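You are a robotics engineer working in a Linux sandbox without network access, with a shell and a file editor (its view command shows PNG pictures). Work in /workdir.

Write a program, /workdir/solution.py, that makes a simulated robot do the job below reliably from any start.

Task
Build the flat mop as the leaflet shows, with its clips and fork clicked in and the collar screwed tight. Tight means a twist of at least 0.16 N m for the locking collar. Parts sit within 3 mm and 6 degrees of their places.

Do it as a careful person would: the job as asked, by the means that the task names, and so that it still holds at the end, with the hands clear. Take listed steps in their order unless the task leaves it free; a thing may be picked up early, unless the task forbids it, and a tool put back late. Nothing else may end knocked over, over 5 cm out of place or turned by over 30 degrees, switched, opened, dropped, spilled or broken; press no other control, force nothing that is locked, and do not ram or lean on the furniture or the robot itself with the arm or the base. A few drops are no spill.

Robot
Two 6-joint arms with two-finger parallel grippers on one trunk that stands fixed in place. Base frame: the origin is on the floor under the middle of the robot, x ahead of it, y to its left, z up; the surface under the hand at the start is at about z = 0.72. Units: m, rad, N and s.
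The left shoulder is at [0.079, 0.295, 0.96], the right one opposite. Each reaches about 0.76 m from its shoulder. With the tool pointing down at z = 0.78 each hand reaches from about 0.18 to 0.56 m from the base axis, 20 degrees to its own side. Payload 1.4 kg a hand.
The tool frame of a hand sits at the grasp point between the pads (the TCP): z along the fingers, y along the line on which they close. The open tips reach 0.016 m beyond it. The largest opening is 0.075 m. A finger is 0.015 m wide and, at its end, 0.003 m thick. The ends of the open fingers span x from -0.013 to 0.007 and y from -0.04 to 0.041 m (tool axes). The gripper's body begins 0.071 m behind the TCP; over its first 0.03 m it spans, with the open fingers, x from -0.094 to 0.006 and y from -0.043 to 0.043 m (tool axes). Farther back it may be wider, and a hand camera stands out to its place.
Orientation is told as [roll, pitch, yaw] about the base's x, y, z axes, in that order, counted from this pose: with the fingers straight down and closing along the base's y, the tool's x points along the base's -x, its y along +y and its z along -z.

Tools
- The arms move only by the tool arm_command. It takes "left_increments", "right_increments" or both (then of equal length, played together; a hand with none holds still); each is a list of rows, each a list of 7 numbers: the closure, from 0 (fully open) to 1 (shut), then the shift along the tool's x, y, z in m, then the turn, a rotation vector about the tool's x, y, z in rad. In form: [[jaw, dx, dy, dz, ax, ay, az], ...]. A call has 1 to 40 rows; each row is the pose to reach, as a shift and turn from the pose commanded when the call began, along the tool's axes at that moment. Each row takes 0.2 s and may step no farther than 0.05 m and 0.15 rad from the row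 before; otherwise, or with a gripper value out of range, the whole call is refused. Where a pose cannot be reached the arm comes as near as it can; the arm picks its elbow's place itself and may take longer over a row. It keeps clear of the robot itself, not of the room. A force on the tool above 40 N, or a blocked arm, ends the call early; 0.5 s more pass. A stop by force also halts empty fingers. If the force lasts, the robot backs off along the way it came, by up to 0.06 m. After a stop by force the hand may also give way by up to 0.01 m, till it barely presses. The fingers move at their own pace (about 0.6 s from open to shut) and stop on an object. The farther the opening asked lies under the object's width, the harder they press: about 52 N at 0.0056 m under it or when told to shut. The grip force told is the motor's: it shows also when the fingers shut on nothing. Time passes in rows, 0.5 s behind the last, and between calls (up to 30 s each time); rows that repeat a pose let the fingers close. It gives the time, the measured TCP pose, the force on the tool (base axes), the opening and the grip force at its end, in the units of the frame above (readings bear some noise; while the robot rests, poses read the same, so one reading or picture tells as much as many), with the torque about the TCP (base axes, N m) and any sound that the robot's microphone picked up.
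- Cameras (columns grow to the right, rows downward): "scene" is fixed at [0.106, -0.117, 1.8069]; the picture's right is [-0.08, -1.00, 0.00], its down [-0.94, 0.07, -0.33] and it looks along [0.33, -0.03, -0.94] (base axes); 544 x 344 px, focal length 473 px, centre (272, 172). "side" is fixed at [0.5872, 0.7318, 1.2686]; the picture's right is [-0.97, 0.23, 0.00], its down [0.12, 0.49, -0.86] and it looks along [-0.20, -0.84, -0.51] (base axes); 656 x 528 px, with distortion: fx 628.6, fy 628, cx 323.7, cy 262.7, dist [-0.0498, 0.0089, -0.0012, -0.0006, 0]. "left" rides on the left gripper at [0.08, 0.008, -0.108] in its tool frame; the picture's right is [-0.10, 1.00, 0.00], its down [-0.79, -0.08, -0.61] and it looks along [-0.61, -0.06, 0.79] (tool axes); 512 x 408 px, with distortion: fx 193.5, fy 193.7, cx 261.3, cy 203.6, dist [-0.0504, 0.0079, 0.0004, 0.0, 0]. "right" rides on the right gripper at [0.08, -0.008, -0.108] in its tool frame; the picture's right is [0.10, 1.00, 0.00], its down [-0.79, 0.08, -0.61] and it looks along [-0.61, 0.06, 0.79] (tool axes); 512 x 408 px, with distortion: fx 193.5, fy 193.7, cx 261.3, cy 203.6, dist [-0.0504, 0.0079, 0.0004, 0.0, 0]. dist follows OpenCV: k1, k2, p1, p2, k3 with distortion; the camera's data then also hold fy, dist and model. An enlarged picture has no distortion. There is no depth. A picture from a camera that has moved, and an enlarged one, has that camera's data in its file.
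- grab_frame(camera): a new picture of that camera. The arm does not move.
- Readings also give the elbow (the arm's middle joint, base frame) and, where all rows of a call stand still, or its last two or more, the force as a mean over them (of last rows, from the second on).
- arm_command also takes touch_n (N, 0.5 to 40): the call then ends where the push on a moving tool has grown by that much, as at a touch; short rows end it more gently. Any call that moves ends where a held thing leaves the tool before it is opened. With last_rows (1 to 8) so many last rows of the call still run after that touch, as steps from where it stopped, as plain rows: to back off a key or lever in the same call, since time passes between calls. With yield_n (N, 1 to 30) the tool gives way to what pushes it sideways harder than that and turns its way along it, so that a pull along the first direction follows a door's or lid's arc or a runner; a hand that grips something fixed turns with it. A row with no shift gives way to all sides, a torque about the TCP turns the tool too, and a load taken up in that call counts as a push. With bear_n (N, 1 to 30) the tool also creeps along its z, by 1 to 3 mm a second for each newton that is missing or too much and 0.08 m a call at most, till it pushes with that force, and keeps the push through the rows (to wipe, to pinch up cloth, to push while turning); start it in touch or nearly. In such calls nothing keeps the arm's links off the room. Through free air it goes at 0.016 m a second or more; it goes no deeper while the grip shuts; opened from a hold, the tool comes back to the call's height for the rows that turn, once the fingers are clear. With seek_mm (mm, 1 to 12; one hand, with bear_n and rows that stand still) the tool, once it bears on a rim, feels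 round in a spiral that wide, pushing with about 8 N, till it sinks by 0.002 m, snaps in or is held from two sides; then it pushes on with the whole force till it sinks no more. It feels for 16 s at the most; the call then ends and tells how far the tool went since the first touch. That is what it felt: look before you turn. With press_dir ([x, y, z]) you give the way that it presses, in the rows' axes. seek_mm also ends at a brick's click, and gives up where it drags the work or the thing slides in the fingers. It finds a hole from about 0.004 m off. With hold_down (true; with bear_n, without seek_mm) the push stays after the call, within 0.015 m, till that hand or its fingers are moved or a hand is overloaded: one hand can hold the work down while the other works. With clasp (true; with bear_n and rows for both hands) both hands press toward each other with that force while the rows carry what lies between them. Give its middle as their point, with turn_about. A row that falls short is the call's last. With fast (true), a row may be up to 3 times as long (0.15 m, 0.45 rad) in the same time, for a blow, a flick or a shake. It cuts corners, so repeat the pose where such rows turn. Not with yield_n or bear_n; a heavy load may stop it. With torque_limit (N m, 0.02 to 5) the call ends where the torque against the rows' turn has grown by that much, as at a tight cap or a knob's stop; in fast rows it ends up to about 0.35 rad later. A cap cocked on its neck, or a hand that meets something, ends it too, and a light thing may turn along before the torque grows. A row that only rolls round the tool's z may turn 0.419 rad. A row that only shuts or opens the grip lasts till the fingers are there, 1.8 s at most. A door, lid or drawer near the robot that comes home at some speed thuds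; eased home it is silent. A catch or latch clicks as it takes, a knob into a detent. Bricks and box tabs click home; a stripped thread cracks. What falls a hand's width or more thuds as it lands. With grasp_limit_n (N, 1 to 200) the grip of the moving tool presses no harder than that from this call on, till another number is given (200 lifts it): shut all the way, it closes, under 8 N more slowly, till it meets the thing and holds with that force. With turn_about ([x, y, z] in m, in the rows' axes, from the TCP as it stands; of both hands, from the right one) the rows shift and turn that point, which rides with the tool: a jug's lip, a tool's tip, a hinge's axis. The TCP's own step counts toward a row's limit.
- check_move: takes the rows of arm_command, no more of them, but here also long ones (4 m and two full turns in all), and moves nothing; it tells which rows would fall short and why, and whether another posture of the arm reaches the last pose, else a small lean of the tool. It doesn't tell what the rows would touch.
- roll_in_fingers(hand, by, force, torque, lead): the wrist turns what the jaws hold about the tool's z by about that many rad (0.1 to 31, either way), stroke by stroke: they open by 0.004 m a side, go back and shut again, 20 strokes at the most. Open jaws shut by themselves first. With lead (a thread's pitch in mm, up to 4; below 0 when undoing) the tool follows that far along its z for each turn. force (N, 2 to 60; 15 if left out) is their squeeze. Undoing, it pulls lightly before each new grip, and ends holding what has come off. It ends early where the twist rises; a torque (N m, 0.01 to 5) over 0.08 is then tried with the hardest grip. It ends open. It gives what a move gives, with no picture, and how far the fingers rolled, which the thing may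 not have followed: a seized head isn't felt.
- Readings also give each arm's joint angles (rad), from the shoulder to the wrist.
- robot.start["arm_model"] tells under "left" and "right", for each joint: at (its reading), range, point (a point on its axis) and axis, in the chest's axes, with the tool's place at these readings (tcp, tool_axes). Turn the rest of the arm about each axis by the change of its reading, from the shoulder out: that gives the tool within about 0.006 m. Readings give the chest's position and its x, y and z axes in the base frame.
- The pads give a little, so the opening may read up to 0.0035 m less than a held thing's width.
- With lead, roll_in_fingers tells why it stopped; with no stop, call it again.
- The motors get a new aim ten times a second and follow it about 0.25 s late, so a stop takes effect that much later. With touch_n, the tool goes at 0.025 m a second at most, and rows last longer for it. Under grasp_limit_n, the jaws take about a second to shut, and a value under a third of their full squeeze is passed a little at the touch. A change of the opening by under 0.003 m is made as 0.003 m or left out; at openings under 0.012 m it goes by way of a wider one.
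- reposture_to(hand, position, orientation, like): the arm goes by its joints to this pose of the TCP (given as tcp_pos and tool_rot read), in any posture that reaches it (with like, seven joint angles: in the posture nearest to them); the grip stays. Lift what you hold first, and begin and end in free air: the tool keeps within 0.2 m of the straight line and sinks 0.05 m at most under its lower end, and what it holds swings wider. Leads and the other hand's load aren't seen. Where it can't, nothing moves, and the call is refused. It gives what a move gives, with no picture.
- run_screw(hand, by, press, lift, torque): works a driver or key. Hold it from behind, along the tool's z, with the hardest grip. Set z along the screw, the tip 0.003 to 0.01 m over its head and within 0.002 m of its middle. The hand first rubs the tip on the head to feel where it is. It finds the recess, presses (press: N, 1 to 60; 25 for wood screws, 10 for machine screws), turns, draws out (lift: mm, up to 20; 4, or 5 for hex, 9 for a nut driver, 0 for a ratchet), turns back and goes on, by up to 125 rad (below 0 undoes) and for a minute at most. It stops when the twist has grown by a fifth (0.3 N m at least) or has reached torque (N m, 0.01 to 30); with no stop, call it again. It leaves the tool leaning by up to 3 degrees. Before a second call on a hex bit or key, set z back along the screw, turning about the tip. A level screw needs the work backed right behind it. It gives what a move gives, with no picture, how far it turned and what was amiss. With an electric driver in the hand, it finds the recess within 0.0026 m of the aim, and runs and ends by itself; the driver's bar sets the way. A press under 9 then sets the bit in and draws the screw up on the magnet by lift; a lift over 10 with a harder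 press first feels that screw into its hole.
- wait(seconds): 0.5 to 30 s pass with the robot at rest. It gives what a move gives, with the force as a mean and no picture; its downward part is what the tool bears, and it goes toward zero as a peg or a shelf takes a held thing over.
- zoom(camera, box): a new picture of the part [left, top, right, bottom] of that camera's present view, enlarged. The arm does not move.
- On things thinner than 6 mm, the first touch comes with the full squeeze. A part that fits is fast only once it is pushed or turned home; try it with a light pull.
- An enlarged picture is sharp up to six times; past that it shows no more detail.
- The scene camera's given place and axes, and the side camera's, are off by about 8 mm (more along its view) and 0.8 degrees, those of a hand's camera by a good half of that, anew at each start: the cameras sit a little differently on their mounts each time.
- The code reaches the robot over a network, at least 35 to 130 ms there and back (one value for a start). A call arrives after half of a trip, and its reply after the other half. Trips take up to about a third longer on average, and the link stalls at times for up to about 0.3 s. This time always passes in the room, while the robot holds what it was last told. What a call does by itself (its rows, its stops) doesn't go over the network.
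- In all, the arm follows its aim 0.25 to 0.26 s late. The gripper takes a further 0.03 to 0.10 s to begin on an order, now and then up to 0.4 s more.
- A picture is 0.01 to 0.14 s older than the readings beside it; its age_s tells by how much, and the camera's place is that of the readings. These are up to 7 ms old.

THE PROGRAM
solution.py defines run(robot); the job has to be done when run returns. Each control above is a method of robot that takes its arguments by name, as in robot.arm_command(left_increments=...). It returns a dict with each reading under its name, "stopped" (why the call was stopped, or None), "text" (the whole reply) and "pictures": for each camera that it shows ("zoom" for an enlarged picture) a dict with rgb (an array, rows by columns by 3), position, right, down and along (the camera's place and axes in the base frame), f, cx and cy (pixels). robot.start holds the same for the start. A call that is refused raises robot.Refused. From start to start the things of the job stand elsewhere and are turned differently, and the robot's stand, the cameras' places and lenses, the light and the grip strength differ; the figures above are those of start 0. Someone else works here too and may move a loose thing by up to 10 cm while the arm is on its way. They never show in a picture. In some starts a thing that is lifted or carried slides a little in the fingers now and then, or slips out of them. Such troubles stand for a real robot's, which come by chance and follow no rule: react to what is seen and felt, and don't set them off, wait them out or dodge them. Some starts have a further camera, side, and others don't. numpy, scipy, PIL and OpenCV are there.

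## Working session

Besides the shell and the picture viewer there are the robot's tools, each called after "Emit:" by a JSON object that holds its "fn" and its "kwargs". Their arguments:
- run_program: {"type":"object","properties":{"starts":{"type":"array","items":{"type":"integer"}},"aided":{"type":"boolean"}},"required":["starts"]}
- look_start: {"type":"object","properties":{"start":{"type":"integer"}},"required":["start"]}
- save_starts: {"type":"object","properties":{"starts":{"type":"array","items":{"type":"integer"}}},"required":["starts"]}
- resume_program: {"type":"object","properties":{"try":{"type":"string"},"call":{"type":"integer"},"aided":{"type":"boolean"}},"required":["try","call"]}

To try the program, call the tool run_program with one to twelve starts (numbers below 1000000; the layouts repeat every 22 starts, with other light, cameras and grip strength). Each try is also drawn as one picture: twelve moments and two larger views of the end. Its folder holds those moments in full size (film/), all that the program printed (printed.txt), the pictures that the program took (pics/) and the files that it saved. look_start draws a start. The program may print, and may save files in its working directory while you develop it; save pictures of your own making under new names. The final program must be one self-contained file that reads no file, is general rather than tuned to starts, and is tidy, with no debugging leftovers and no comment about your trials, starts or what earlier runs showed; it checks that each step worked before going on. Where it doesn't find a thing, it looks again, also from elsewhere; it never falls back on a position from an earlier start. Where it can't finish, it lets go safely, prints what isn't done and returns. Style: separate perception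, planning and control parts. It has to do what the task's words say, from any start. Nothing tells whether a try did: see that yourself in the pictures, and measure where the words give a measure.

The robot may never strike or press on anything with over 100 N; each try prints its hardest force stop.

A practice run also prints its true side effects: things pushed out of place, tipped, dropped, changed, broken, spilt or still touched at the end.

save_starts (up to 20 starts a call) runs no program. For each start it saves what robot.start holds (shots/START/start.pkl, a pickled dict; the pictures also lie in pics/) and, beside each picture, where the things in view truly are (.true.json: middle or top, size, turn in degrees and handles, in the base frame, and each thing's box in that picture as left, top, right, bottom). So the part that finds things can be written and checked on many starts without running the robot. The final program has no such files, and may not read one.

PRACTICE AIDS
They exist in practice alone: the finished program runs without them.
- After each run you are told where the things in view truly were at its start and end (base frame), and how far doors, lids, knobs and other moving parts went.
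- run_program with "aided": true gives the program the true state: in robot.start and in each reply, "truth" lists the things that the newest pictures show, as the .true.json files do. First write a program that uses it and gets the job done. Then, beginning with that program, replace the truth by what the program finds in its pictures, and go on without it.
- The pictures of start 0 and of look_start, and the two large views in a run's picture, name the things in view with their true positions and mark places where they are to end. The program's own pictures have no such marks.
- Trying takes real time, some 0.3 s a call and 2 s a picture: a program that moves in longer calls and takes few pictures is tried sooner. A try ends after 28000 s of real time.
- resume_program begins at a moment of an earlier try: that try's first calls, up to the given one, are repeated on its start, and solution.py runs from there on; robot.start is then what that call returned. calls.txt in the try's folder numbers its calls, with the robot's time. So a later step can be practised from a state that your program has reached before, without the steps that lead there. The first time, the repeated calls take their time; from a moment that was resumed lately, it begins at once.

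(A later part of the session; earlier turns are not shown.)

View /workdir/view/a.png

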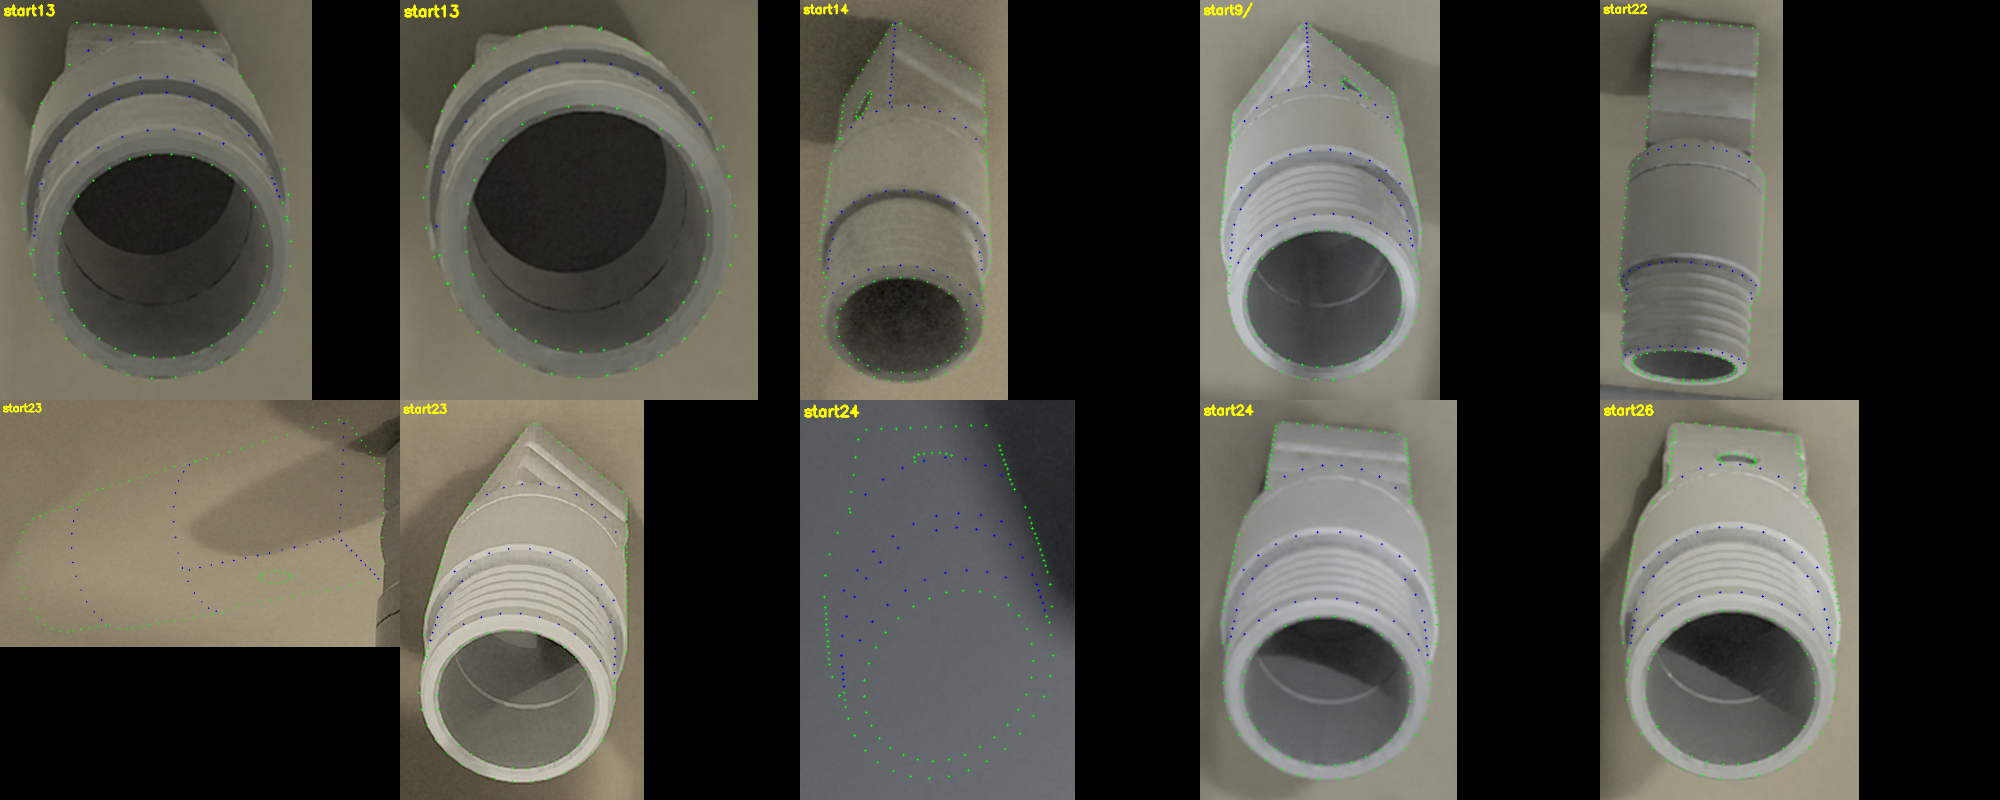

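```bash
cd /workdir; wc -l src/*; cat src/a_geometry.py src/b_kinematics.py src/c_models.py src/d_perception.py
```

```text
   204 src/a_geometry.py
    62 src/b_kinematics.py
   309 src/c_models.py
   279 src/d_perception.py
    70 src/e_calibration.py
   160 src/e_search.py
   259 src/e_vision.py
   148 src/f_planning.py
   237 src/g_transfer.py
   166 src/h_control.py
   233 src/i_worker.py
   299 src/j_fitter.py
    87 src/k_screw.py
   126 src/l_main.py
  2639 total
"""Builds the flat mop with two arms: clips, fork, socket, pin, tube and collar.

The file has four parts: geometry and part models, perception, planning and control.
Poses are 4 x 4 matrices; units are m, rad, N and s.
"""
import itertools
import re
from contextlib import contextmanager, suppress
from copy import copy
from dataclasses import dataclass, field, replace
from functools import cached_property

import cv2
import numpy as np
from scipy.sparse.csgraph import dijkstra
from scipy.spatial import ConvexHull
from scipy.spatial.distance import cdist
from scipy.spatial.transform import Rotation

MM = 1e-3
DEG = np.pi / 180
X, Y, Z = np.eye(3)
TABLE_Z = 0.72


class Trouble(Exception):
    """A step did not work out; the message says how."""


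# =============================================================================
# Geometry
# =============================================================================

def unit(v):
    v = np.asarray(v, float)
    return v / np.maximum(np.linalg.norm(v, axis=-1, keepdims=True), 1e-12)


def rot(vector):
    return cv2.Rodrigues(np.asarray(vector, float))[0]


def rotvec(R):
    return Rotation.from_matrix(R).as_rotvec()


def pose(R=None, p=(0, 0, 0)):
    T = np.eye(4)
    if R is not None:
        T[:3, :3] = R
    T[:3, 3] = p
    return T


def shift(v):
    return pose(None, v)


def turn(vector, about=(0, 0, 0)):
    R = rot(vector)
    return pose(R, about - R @ about)


def inv(T):
    return pose(T[:3, :3].T, -T[:3, :3].T @ T[:3, 3])


def apply(T, points):
    return np.asarray(points) @ T[:3, :3].T + T[:3, 3]


def nudge(T, step):
    """T shifted by step[:3] and turned about its own origin by step[3:], in the outer axes."""
    return pose(rot(step[3:]) @ T[:3, :3], T[:3, 3] + step[:3])


def gap(A, B):
    """The step that nudges A onto B."""
    return np.r_[B[:3, 3] - A[:3, 3], rotvec(B[:3, :3] @ A[:3, :3].T)]


def between(A, B, share):
    return nudge(A, gap(A, B) * share)


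def angle(a, b):
    return np.arccos(np.clip(unit(a) @ unit(b), -1, 1))


def wrap(a, period=2 * np.pi):
    return (a + period / 2) % period - period / 2


def ramp(x, low, high):
    return np.clip((x - low) / (high - low), 0, 1)


def heading(v):
    return np.arctan2(v[1], v[0])


def align(a, b):
    """The least rotation that takes direction a onto b."""
    axis = np.cross(a, b)
    if np.linalg.norm(axis) < 1e-9:
        axis = np.cross(a, X if abs(a[0]) < 0.9 else Y)
    return rot(unit(axis) * angle(a, b))


def frame_along(axis, origin=(0, 0, 0)):
    return pose(align(Z, axis), origin)


def transforms(R, p):
    """Poses (..., 4, 4) from rotations (..., 3, 3) and places (..., 3)."""
    T = np.zeros(np.broadcast_shapes(np.shape(R)[:-2], np.shape(p)[:-1]) + (4, 4))
    T[..., :3, :3], T[..., :3, 3], T[..., 3, 3] = R, p, 1
    return T


def spins(axis, angles):
    """Rotations (..., 3, 3) about one axis."""
    K = np.cross(np.eye(3), axis)
    a = np.asarray(angles, float)[..., None, None]
    return np.eye(3) + np.sin(a) * K + (1 - np.cos(a)) * K @ K


class Solid:
    """A convex body, kept as its corners and its bounding planes."""

    def __init__(self, corners, planes=None):
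        self.corners = np.asarray(corners, float)
        if planes is None:
            planes = ConvexHull(self.corners).equations
            planes = planes[np.unique(np.round(planes, 6), axis=0, return_index=True)[1]]
        self.planes = planes
        self.low, self.high = self.corners.min(axis=0), self.corners.max(axis=0)

    def moved(self, T):
        return Solid(apply(T, self.corners), self.planes @ inv(T))

    def grown(self, margin):
        solid = Solid(self.corners, self.planes - (0, 0, 0, margin))
        solid.low, solid.high = self.low - margin, self.high + margin
        return solid

    def crossed(self, eye, points, margin=0.0):
        """Whether the line of sight from eye to each point runs through the body."""
        height = self.planes[:, :3] @ eye + self.planes[:, 3] - margin
        slope = (points - eye) @ self.planes[:, :3].T
        slope[np.abs(slope) < 1e-12] = 1e-12
        at = -height / slope
        enter = np.where(slope < 0, at, 0).max(axis=1)
        leave = np.where(slope > 0, at, 1).min(axis=1)
        return np.maximum(enter, 0) < np.minimum(leave, 1)

    def distance(self, points):
        """A lower bound of each point's distance from the body; below zero inside."""
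        return (points @ self.planes[:, :3].T + self.planes[:, 3]).max(axis=-1)

    def edges(self):
        """Both ends of every edge and the normals of the two faces that meet in it."""
        hull = ConvexHull(self.corners)
        normals = hull.equations[:, :3]
        face, corner = np.nonzero(hull.neighbors > np.arange(len(normals))[:, None])
        other = hull.neighbors[face, corner]
        bent = (normals[face] * normals[other]).sum(axis=1) < 0.9999
        ends = [self.corners[hull.simplices[face, (corner + k) % 3]][bent] for k in (1, 2)]
        return ends[0], ends[1], normals[face][bent], normals[other][bent]

    def skin(self, spacing):
        """Points spread over the surface about that far apart, with their normals."""
        hull = ConvexHull(self.corners)
        a, b, c = self.corners[hull.simplices].transpose(1, 0, 2)
        area = np.cumsum(np.linalg.norm(np.cross(b - a, c - a), axis=1)) / 2
        k = np.arange(int(area[-1] / spacing**2) + 1) + 0.5
        face = np.searchsorted(area, k / len(k) * area[-1])
        u, v = np.sqrt(k * 0.7548777 % 1)[:, None], (k * 0.5698403 % 1)[:, None]
        return a[face] * (1 - u) + b[face] * u * (1 - v) + c[face] * u * v, hull.equations[face, :3]

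    def cloud(self, spacing):
        return np.vstack([self.corners, self.skin(spacing)[0]])


def hidden(solids, eye, points, margin=0.0):
    """Whether any of the solids lies between the eye and each point."""
    result = np.zeros(len(points), bool)
    for solid in solids:
        result |= solid.crossed(eye, points, margin)
    return result


def box(low, high):
    return Solid(list(itertools.product(*zip(low, high))))


def ring(radius, z, count=32):
    a = (np.arange(count) + 0.5) * 2 * np.pi / count
    return np.c_[radius * np.cos(a), radius * np.sin(a), np.full(count, z)]


def drum(profile, frame=np.eye(4), count=32):
    """A round convex body about the frame's z from (radius, z) pairs."""
    return Solid(apply(frame, np.vstack([ring(r, z, count) for r, z in profile])))


# =============================================================================
# The arms' kinematics
# =============================================================================

HANDS = ("left", "right")
ARM_BASE = {"left": np.array([0.06, 0.3, 0.96]), "right": np.array([0.06, -0.3, 0.96])}
TOOL_DOWN = np.diag([-1.0, 1.0, -1.0])
SHOULDER_OUT, UPPER_ARM, FOREARM, FOREARM_BEND = 0.02, 0.264, 0.25224, 0.24017
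WRIST_LINK = 0.074
WRIST_IN_TOOL = np.array([-0.044, 0.0, -0.1663])
JOINT_AXES = np.array([Z, Y, Y, Y, X, Z])
JOINT_STIFFNESS = np.array([80.0, 80, 80, 12, 12, 12])
JOINT_LOW = np.array([-2.58, -1.535, FOREARM_BEND, -1.535, -1.535, -2.059])
JOINT_HIGH = np.array([2.58, 2.059, 3.054, 1.535, 1.535, 2.059])


def tool_pose(p, yaw=0.0, tilt=0.0):
    """Fingers closing level; a positive tilt points them along the yaw with the camera below."""
    return pose(rot(Z * yaw) @ rot(-Y * tilt) @ TOOL_DOWN, p)


def links(hand, q):
    """The frames (..., 7, 4, 4) behind each of the six joints and at the tool, for angles (..., 6)."""
    offsets = (ARM_BASE[hand], SHOULDER_OUT * X, UPPER_ARM * Z, FOREARM * rot(-Y * FOREARM_BEND)[:, 2],
               WRIST_LINK * Z, 0 * Z)
    frames = [np.eye(4)]
    for k, (offset, axis) in enumerate(zip(offsets, JOINT_AXES)):
        frames.append(frames[-1] @ transforms(spins(axis, q[..., k]), offset))
    return np.stack(frames[1:] + [frames[-1] @ shift(-WRIST_IN_TOOL)], axis=-3)


def forward(hand, q):
    return links(hand, np.asarray(q))[..., -1, :, :]


def give(hand, q, point, force, torque=0 * Z):
    """By how much the joints' aims must lead them for the hand to exert this force at a point, and this torque."""
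    frames = links(hand, q)[:6]
    axes = (frames[:, :3, :3] @ JOINT_AXES[..., None])[..., 0]
    return (axes * (np.cross(point - frames[:, :3, 3], force) + torque)).sum(axis=1) / JOINT_STIFFNESS


def inverse(hand, T):
    """Elbow-up joint angles for poses (..., 4, 4), and the spare reach."""
    R = T[..., :3, :3]
    wrist = T[..., :3, 3] + R @ WRIST_IN_TOOL - ARM_BASE[hand]
    q0 = np.arctan2(wrist[..., 1], wrist[..., 0])
    out = np.stack([np.cos(q0), np.sin(q0), 0 * q0], axis=-1)
    side = np.stack([-np.sin(q0), np.cos(q0), 0 * q0], axis=-1)
    lateral = np.einsum("...i,...ij->...j", side, R)
    pitch = wrap(np.arctan2((out * R[..., 2]).sum(-1), R[..., 2, 2]) - 2.4) + 2.4
    r = np.hypot(wrist[..., 0], wrist[..., 1]) - SHOULDER_OUT - WRIST_LINK * np.sin(pitch)
    h = wrist[..., 2] - WRIST_LINK * np.cos(pitch)
    span = np.hypot(r, h)
    bend = np.arccos(np.clip((span**2 - UPPER_ARM**2 - FOREARM**2) / (2 * UPPER_ARM * FOREARM), -1, 1))
    q1 = np.arctan2(r, h) - np.arctan2(FOREARM * np.sin(bend), UPPER_ARM + FOREARM * np.cos(bend))
    q2 = bend + FOREARM_BEND
    q = np.stack([q0, q1, q2, pitch - q1 - q2, -np.arcsin(np.clip(lateral[..., 2], -1, 1)),
                  np.arctan2(lateral[..., 0], lateral[..., 1])], axis=-1)
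    return q, np.minimum(UPPER_ARM + FOREARM - span, span - 0.095)
# =============================================================================
# Models of the parts and the hands
# =============================================================================

COLOURS = TEAL, YELLOW, RED, DARK, GREY, WOOD, METAL, CLOTH = range(8)
ALONG_X = rot(Y * np.pi / 2)


@dataclass
class Shape:
    """What a camera can see of a rigid thing: convex solids with their colours, their edges and their skin.

    An edge sample has the columns: point, tangent, the normals of its two faces, rounding, colour.
    A skin sample has: point, normal, colour.
    """
    solids: list
    colours: list
    edges: np.ndarray
    skin: np.ndarray

    def moved(self, T):
        edges, skin = self.edges.copy(), self.skin.copy()
        for samples, vectors in ((edges, 4), (skin, 2)):
            for k in range(vectors):
                samples[:, 3 * k:3 * k + 3] = samples[:, 3 * k:3 * k + 3] @ T[:3, :3].T
            samples[:, :3] += T[:3, 3]
        return Shape([solid.moved(T) for solid in self.solids], self.colours, edges, skin)

    def __add__(self, other):
        return Shape(self.solids + other.solids, self.colours + other.colours,
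                     np.vstack([self.edges, other.edges]), np.vstack([self.skin, other.skin]))

    def faceless(self, margin=0.0):
        return Shape([solid.grown(margin) for solid in self.solids], self.colours, self.edges[:0], self.skin[:0])

    @property
    def corners(self):
        return np.vstack([solid.corners for solid in self.solids])


def sample_lines(a, b, spacing):
    """Points along the lines from a to b, and the line that each one belongs to."""
    counts = np.maximum(1, np.round(np.linalg.norm(b - a, axis=1) / spacing)).astype(int)
    line = np.repeat(np.arange(len(a)), counts)
    share = np.concatenate([(np.arange(n) + 0.5) / n for n in counts])
    return a[line] + (b - a)[line] * share[:, None], line


def body(colour, solids, rounding=0.8 * MM, spacing=2.5 * MM):
    edges, skin = [], []
    for solid in solids:
        a, b, left, right = solid.edges()
        points, line = sample_lines(a, b, spacing)
        left, right = left[line], right[line]
        core = points - rounding * (left + right) / (1 + np.maximum((left * right).sum(1, keepdims=True), 0))
        edges.append(np.c_[core, unit(b - a)[line], left, right, np.tile([rounding, colour], (len(line), 1))])
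        points, normals = solid.skin(1.6 * spacing)
        skin.append(np.c_[points, normals, np.full(len(points), colour)])
    return Shape(list(solids), [colour] * len(solids), np.vstack(edges), np.vstack(skin))


def rim(colour, outline, frame, spacing=2.5 * MM):
    """The edge of an opening in the face whose normal is the frame's z."""
    following = np.roll(outline, -1, axis=0)
    points, line = sample_lines(outline, following, spacing)
    edges = np.c_[points, unit(following - outline)[line], np.tile([*Z, *Z, 0, colour], (len(line), 1))]
    return Shape([], [], edges, np.zeros((0, 7))).moved(frame)


def mm(*values):
    return np.array(values, float) * MM


def mm_box(x, y, z):
    return box(*mm(x, y, z).T)


def mm_drum(*profile, frame=np.eye(4), count=32):
    return drum(mm(*profile), frame, count)


def cross_hole(colour, radius, x, z):
    """The mouth of a hole along x, in the face that looks away from the middle."""
    return rim(colour, ring(radius * MM, 0, 16), pose(rot(Y * np.sign(x) * np.pi / 2), mm(x, 0, z)))


PLATE_TOP = 18 * MM
CLIP_HOLES = mm((95, 23, 0), (95, -23, 0), (-95, 23, 0), (-95, -23, 0))
CLIP_STEM, CLIP_HEIGHT = mm(9, 19)
RECESS_DEPTH, FORK_BASE, FORK_HALF, FORK_HEIGHT, HINGE_HEIGHT = mm(9, 14.3, 21.5, 43.8, 33.9)
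SOCKET_HEIGHT, SOCKET_BORE, SOCKET_THREAD, SOCKET_HOLE = mm(78, 40, 17.5, 18.5)
PIN_LENGTH, TUBE_LENGTH, COLLAR_HEIGHT, STAND_HEIGHT, STAND_FLOOR = mm(46, 212, 27, 50, 8)
COLLAR_GRIP, COLLAR_LIP, COLLAR_WIDTH = mm(11, 21, 39)


def plate_shape():
    corners = [ring(12.2 * MM, z * MM) + mm(x, y, 0) for x in (-117.5, 117.5) for y in (-35.2, 35.2) for z in (0, -11.5)]
    shape = body(TEAL, [Solid(np.vstack(corners))], 0.3 * MM, 4 * MM)
    for hole in CLIP_HOLES:
        shape += rim(TEAL, ring(7.9 * MM, 0, 16), shift(hole))
    recess = mm((22.5, 17.5, 0), (-22.5, 17.5, 0), (-22.5, -17.5, 0), (22.5, -17.5, 0))
    shape += rim(TEAL, recess, np.eye(4), 4 * MM)
    cloth = mm_box((-135, 135), (-52.5, 52.5), (-18, -12.5))
    return shape + Shape([cloth], [CLOTH], shape.edges[:0], shape.skin[:0])


def clip_shape():
    return body(YELLOW, [mm_drum((5.7, 0), (7.1, 1.4), (7.1, 9)), mm_drum((14, 9), (14, 16.8), (12, 19))], 0.2 * MM)


def fork_shape():
    solids = [mm_box((-21.5, 21.5), (-16.4, 16.4), (0, 14.3))]
    holes = []
    for side in (-1, 1):
        top = [(10.9 * np.cos(a), 32.9 + 10.9 * np.sin(a)) for a in np.linspace(0, np.pi, 11)]
        profile = top + [(-10.9, 14.3), (10.9, 14.3)]
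        solids.append(Solid(mm(*[(side * x, y, z) for x in (12.5, 21.6) for y, z in profile])))
        solids.append(mm_box((-12.6, 12.6), (side * 13.8, side * 16.6), (14.3, 19.5)))
        outer = cross_hole(DARK, 3.7, 21.6, 32.8)
        holes += [outer.moved(turn(Z * np.pi * (side < 0))), outer.moved(turn(Z * np.pi * (side < 0)) @ shift(mm(-34.1, 0, 0)))]
< truncated lines 403-590 >
..._SEAT[2, 3], 25 * MM)]
STEP_OF = {step.kind: step for step in STEPS}
# =============================================================================
# Perception: fitting shapes to pictures
# =============================================================================

CLEAR_COLOURS = (TEAL, YELLOW, RED, WOOD)
OUTLINE_DOUBT = 0.07 * MM


def sample(image, uv):
    """The image's values at pixel places (..., 2)."""
    flat = uv.reshape(-1, 2).astype(np.float32)
    grid = np.resize(flat, (-(-max(len(flat), 1) // 1024), 1024, 2))
    values = cv2.remap(image, grid, None, cv2.INTER_LINEAR, borderMode=cv2.BORDER_REPLICATE)
    return values.reshape((-1,) + image.shape[2:])[:len(flat)].reshape(uv.shape[:-1] + image.shape[2:])


def thinned(count, most):
    return np.unique(np.linspace(0, count - 1, min(count, most)).astype(int))


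def chroma(rgb):
    """Logarithms of red and of blue against green."""
    logs = np.log(rgb + 2.0)
    return logs[..., 0] - logs[..., 1], logs[..., 2] - logs[..., 1]


class View:
    """An undistorted picture with its camera's pose, the table's chroma in it and the solids that block it."""

    def __init__(self, rgb, camera, f, centre, table_chroma, blockers=()):
        self.image = cv2.GaussianBlur(rgb.astype(np.float32), (0, 0), 0.8)
        self.camera, self.f, self.centre = camera, f, np.asarray(centre, float)
        self.table_chroma, self.blockers = table_chroma, list(blockers)

    @property
    def eye(self):
        return self.camera[:3, 3]

    def project(self, points):
        local = (points - self.eye) @ self.camera[:3, :3]
        return self.centre + self.f * local[..., :2] / np.maximum(local[..., 2:], 1e-3)

    def shows(self, uv, border=3):
        return ((uv > border) & (uv < np.array(self.image.shape[1::-1]) - 1 - border)).all(axis=-1)

    def scale(self, point):
        """Pixels for each metre at that point."""
        return self.f / max((point - self.eye) @ self.camera[:3, 2], 0.02)

    @cached_property
    def tints(self):
        """Red and blue against the table's, and the brightness against the picture's, as logarithms."""
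        smooth = cv2.GaussianBlur(self.image, (0, 0), 0.9)
        red, blue = chroma(smooth)
        light = np.log(smooth.mean(axis=2) + 2)
        return red - self.table_chroma[0], blue - self.table_chroma[1], light - np.percentile(light[::8, ::8], 70)

    @cached_property
    def likeness(self):
        """For each colour, how much each pixel looks like it, from 0 to 1."""
        red, blue, light = self.tints
        teal, scarlet = ramp(-red, 0.25, 0.5), ramp(red, 0.42, 0.65) * ramp(blue, -0.45, -0.25)
        yellow = ramp(-blue - red, 0.3, 0.55) * (1 - scarlet)
        plain = (1 - teal) * (1 - ramp(red, 0.15, 0.35))
        maps = {TEAL: teal, YELLOW: yellow, RED: scarlet,
                DARK: plain * ramp(blue - red, 0.05, 0.2) * ramp(-light, 0.25, 0.6),
                GREY: plain * ramp(blue - red, 0.0, 0.13) * ramp(light, -1.1, -0.6),
                WOOD: ramp(red - blue, 0.22, 0.4) * ramp(red, 0.08, 0.17) * (1 - scarlet) * (1 - yellow),
                METAL: plain * ramp(blue - red, -0.2, -0.05), CLOTH: plain}
        return [maps[colour].astype(np.float32) for colour in COLOURS]

    def like(self, colours, uv):
        """The likeness at pixel places (n, ..., 2) to each one's own colour (n)."""
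        result = np.zeros(uv.shape[:-1], np.float32)
        for colour in np.unique(colours):
            result[colours == colour] = sample(self.likeness[colour], uv[colours == colour])
        return result

    @cached_property
    def edge_field(self):
        """Thin edges as vectors of their doubled angle, longer where they are clearer."""
        dx, dy = (cv2.Sobel(self.image, cv2.CV_32F, *order, scale=1 / 4) for order in ((1, 0), (0, 1)))
        doubled = np.dstack([(dx * dx - dy * dy).sum(axis=2), 2 * (dx * dy).sum(axis=2)])
        power = np.linalg.norm(doubled, axis=2) + 1e-6
        strength = np.sqrt(power) / (self.image.mean(axis=2) + 25)
        ridge = strength > 0.85 * cv2.dilate(strength, np.ones((3, 3)))
        return doubled * (ridge * ramp(strength, 0.04, 0.16) / power)[..., None]


@dataclass
class Edges:
    """The edge samples of a shape that one view shows, in the shape's frame and in the picture."""
    points: np.ndarray
    uv: np.ndarray
    across: np.ndarray
    colour: np.ndarray
    outline: np.ndarray
    weight: np.ndarray
    outside: np.ndarray


def visible_edges(shape, T, view, blockers=(), most=400):
    eye = apply(inv(T), view.eye)
    ray = unit(eye - shape.edges[:, :3])
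    a, b = (shape.edges[:, 6:9] * ray).sum(axis=1), (shape.edges[:, 9:12] * ray).sum(axis=1)
    flat = (shape.edges[:, 6:9] * shape.edges[:, 9:12]).sum(axis=1)
    contour, opening = a * b < 0, flat > 0.9999
    crease = (np.minimum(a, b) > 0.17) & (opening | (flat < 0.85))
    keep = np.flatnonzero((contour | crease) & (np.abs((shape.edges[:, 3:6] * ray).sum(axis=1)) < 0.96))
    keep = keep[view.shows(view.project(apply(T, shape.edges[keep, :3])))]
    keep = keep[thinned(len(keep), most)]
    core, tangent, left, right, rest = np.split(shape.edges[keep], [3, 6, 9, 12], axis=1)
    a, b, contour, opening, flat = a[keep, None], b[keep, None], contour[keep], opening[keep], flat[keep, None]
    normal = unit(np.where(contour[:, None], left * np.abs(b) + right * np.abs(a), left + right))
    points, colour = core + rest[:, :1] * normal, rest[:, 1].astype(int)
    sharp = core + rest[:, :1] * (left + right) / (1 + np.maximum(flat, 0))
    world = apply(T, points)
    seen = ~hidden(shape.solids, eye, sharp + 0.1 * MM * normal, -0.03 * MM)
    seen &= ~hidden([*view.blockers, *blockers], view.eye, world + unit(view.eye - world) * 2.5 * MM, 1 * MM)
    seen &= (colour != DARK) | ~hidden(view.blockers, view.eye, 3 * world - 2 * view.eye, 1 * MM)
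    outside = points + 2 * MM * normal
    outline = contour.copy()
    for solid, its_colour in zip(shape.solids, shape.colours):
        outline &= (colour != its_colour) | ~solid.crossed(eye, 3 * (points + 1 * MM * normal) - 2 * eye)
    uv = view.project(world)
    along = unit(view.project(apply(T, points + 0.1 * MM * tangent)) - uv)
    across = np.c_[-along[:, 1], along[:, 0]]
    across *= np.where(((view.project(apply(T, outside)) - uv) * across).sum(axis=1) < 0, -1, 1)[:, None]
    weight = np.where(outline | opening, 1.0, 0.35)
    return Edges(*(column[seen] for column in (points, uv, across, colour, outline, weight, outside)))


def visible_skin(shape, T, view, blockers=(), most=120):
    """Points of the skin that the view shows, in the shape's frame, and their colours."""
    eye = apply(inv(T), view.eye)
    facing = (unit(eye - shape.skin[:, :3]) * shape.skin[:, 3:6]).sum(axis=1)
    skin = shape.skin[facing > 0.15 + 0.7 * (np.arange(len(facing)) * 0.618 % 1)]
    skin = skin[view.shows(view.project(apply(T, skin[:, :3])))]
    skin = skin[thinned(len(skin), most)]
    seen = ~hidden(shape.solids, eye, skin[:, :3] + 0.2 * MM * skin[:, 3:6])
    seen &= ~hidden([*view.blockers, *blockers], view.eye, apply(T, skin[:, :3]), 0.5 * MM)
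    return skin[seen, :3], skin[seen, 6].astype(int)


def trace(view, edges, reach):
    """For each sample, the likeliest picture edge within reach pixels across it: its place and clearness."""
    reach = int(np.clip(np.ceil(reach), 2, 40))
    steps = np.arange(-reach - 3, reach + 4)
    lines = edges.uv[:, None] + steps[:, None] * edges.across[:, None]
    along = np.c_[edges.across[:, 1], -edges.across[:, 0]][:, None]
    profile = sum(sample(view.image, lines + side * along) for side in (-2.6, -1.3, 0, 1.3, 2.6)) / 5
    slope = np.linalg.norm(profile[:, 2:] - profile[:, :-2], axis=2)[:, 1:-1]
    before, here, after = slope[:, :-2], slope[:, 1:-1], slope[:, 2:]
    contrast = here / (profile[:, 3:-3].mean(axis=2) + 25)
    like = view.like(edges.colour, lines)
    inner, outer = like[:, :-6], like[:, 6:]
    doubt = np.where(np.isin(edges.colour, CLEAR_COLOURS), 0.08, 0.45)[:, None]
    fitting = doubt + (1 - doubt) * inner * np.where(edges.outline[:, None], 1 - 0.9 * outer, outer)
    merit = ((here >= before) & (here > after)) * contrast / (contrast + 0.15) * fitting
    best = (merit * np.exp(-(steps[3:-3] / reach) ** 2)).argmax(axis=1)
    before, here, after, contrast, fitting, merit = (
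        column[np.arange(len(best)), best] for column in (before, here, after, contrast, fitting, merit))
    offset = steps[3:-3][best] + np.clip((before - after) / (2 * np.minimum(before - 2 * here + after, -1e-6)), -0.5, 0.5)
    clearness = (merit > 0) * ramp(contrast, 0.03, 0.11) * ramp(fitting, 0, 0.45)
    return edges.uv + offset[:, None] * edges.across, clearness


def belief(shifts, turns, axes=np.eye(3)):
    """The information on a pose that is known within these spreads along and about the given axes."""
    both = np.kron(np.eye(2), axes)
    return both @ np.diag(1 / np.r_[np.broadcast_to(shifts, 3), np.broadcast_to(turns, 3)] ** 2) @ both.T


@dataclass
class Fit:
    """A shape's pose from pictures; the pictures' own information on it and how well they bear it out."""
    pose: np.ndarray
    information: np.ndarray
    support: float
    colour: float
    count: int

    @property
    def score(self):
        return self.support * (0.4 + 0.6 * self.colour) * min(1.0, self.count / 25)


def fit_edges(shape, T, views, prior, reach=3 * MM, blockers=(), expected=None):
    """Moves the shape from T onto the views' edges; the prior holds it near the expected pose."""
    expected = T if expected is None else expected
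    middle = shape.corners.mean(axis=0)
    reaches = [reach, reach]
    while reaches[-1] > 0.9 * MM:
        reaches.append(reaches[-1] * 0.6)
    for reach in reaches + reaches[-1:]:
        found = []
        for view in views:
            edges = visible_edges(shape, T, view, blockers)
            if len(edges.points):
                scale = view.scale(apply(T, middle))
                found.append((view, edges, scale, *trace(view, edges, reach * scale)))
        for _ in range(3):
            information, pull, agreed, total, count = np.zeros((6, 6)), np.zeros(6), 0.0, 1e-9, 0
            for view, edges, scale, targets, clearness in found:
                world = apply(T, edges.points)
                local = (world - view.eye) @ view.camera[:3, :3]
                miss = ((targets - view.project(world)) * edges.across).sum(axis=1)
                slope = np.c_[edges.across, -(edges.across * local[:, :2]).sum(axis=1) / local[:, 2]]
                slope = slope * view.f / local[:, 2:] @ view.camera[:3, :3].T
                jacobian = np.c_[slope, np.cross(world - T[:3, 3], slope)]
                swelling = edges.outline * scale
                spread = np.hypot(0.35, 0.25 * reach * scale)
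                weight = edges.weight * clearness / (1 + (miss / (2 * spread)) ** 2) ** 2 / (3 * spread**2)
                coupling = jacobian.T @ (weight * swelling)
                firmness = weight @ swelling**2 + 1 / OUTLINE_DOUBT**2
                information += jacobian.T @ (jacobian * weight[:, None]) - np.outer(coupling, coupling) / firmness
                pull += jacobian.T @ (weight * miss) - coupling * (weight @ (swelling * miss)) / firmness
                agreed += edges.weight @ (clearness * (np.abs(miss) < np.hypot(0.9, 0.5 * MM * scale)))
                total, count = total + edges.weight.sum(), count + len(miss)
            T = nudge(T, np.linalg.solve(information + prior, pull + prior @ gap(T, expected)))
    likes = [np.zeros(1)]
    for view in views:
        points, colours = visible_skin(shape, T, view, blockers)
        likes.append(view.like(colours, view.project(apply(T, points))))
    return Fit(T, information, agreed / total, float(np.concatenate(likes).mean()), count)


def match(shape, poses, offsets, view, grain, blockers=(), keep=3):
    """The few poses, each shifted by one of the offsets, that look most like the view, for a grid of that grain."""
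    blur = max(0.55 * grain * view.scale(apply(poses[0], shape.corners.mean(axis=0))), 0.7)
    edge_field = cv2.GaussianBlur(view.edge_field, (0, 0), blur) * max(1.0, 1.3 * blur)
    ranked = []
    for T in poses:
        edges = visible_edges(shape, T, view, blockers, most=140)
        skin, colours = visible_skin(shape, T, view, blockers, most=50)
        if len(edges.points) < 12 or not len(skin) or not edges.outline.any():
            continue
        doubled = np.c_[edges.across[:, 0] ** 2 - edges.across[:, 1] ** 2, 2 * edges.across.prod(axis=1)]
        beside = (edges.points + (edges.outside - edges.points) * grain / (2 * MM))[edges.outline][::2]
        on_edges, inside, outside = (view.project(apply(T, points)[:, None] + offsets)
                                     for points in (edges.points, skin, beside))
        lines = np.minimum((sample(edge_field, on_edges) * doubled[:, None]).sum(axis=2), 1)
        merit = (edges.weight @ (lines * view.shows(on_edges, 0)) / edges.weight.sum()
                 + (view.like(colours, inside) * view.shows(inside, 0)).mean(axis=0)
                 - 0.7 * view.like(edges.colour[edges.outline][::2], outside).mean(axis=0))
        ranked += [(merit[k], shift(offsets[k]) @ T) for k in np.argsort(-merit)[:6]]
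    best = []
    for _, T in sorted(ranked, key=lambda item: -item[0]):
        steps = [gap(T, other) for other in best]
        if all(np.linalg.norm(step[:3]) > 2.5 * grain or np.linalg.norm(step[3:]) > 0.4 for step in steps):
            best.append(T)
            if len(best) == keep:
                break
    return best


def disc(radius, grain, u=X, v=Y):
    """Offsets on a grid in the plane of u and v."""
    steps = np.arange(-int(radius / grain), int(radius / grain) + 1) * grain
    a, b = (column.ravel() for column in np.meshgrid(steps, steps))
    return (np.outer(a, u) + np.outer(b, v))[np.hypot(a, b) <= radius]


def rest_poses(kind, place, rests=None):
    """Ways in which a part may lie with its middle over a place, turned in small steps."""
    poses = []
    for rest in kind.rests[:rests]:
        period = kind.period if abs(rest[2, 2]) > 0.99 else 2 * np.pi
        poses += [shift((*place[:2], 0)) @ turn(Z * a) @ rest for a in np.arange(0, max(period, 0.01), 12 * DEG)]
    return poses


def find_near(kind, poses, view, radius, doubt=1.0, blockers=()):
    """The best fit of a part on the table within the radius of these poses; doubt widens the camera's errors."""
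    grain = max(kind.radius / 12, 2 * MM)
    prior = belief((0.02, 0.02, 1.5 * MM * doubt), (0.4 * DEG * doubt, 0.4 * DEG * doubt, 0.3))
    starts = match(kind.shape, poses, disc(radius, grain), view, grain, blockers)
    fits = [fit_edges(kind.shape, T, [view], prior, 1.6 * grain, blockers) for T in starts]
    return max(fits, key=lambda fit: fit.score, default=Fit(poses[0], np.zeros((6, 6)), 0.0, 0.0, 0))
```

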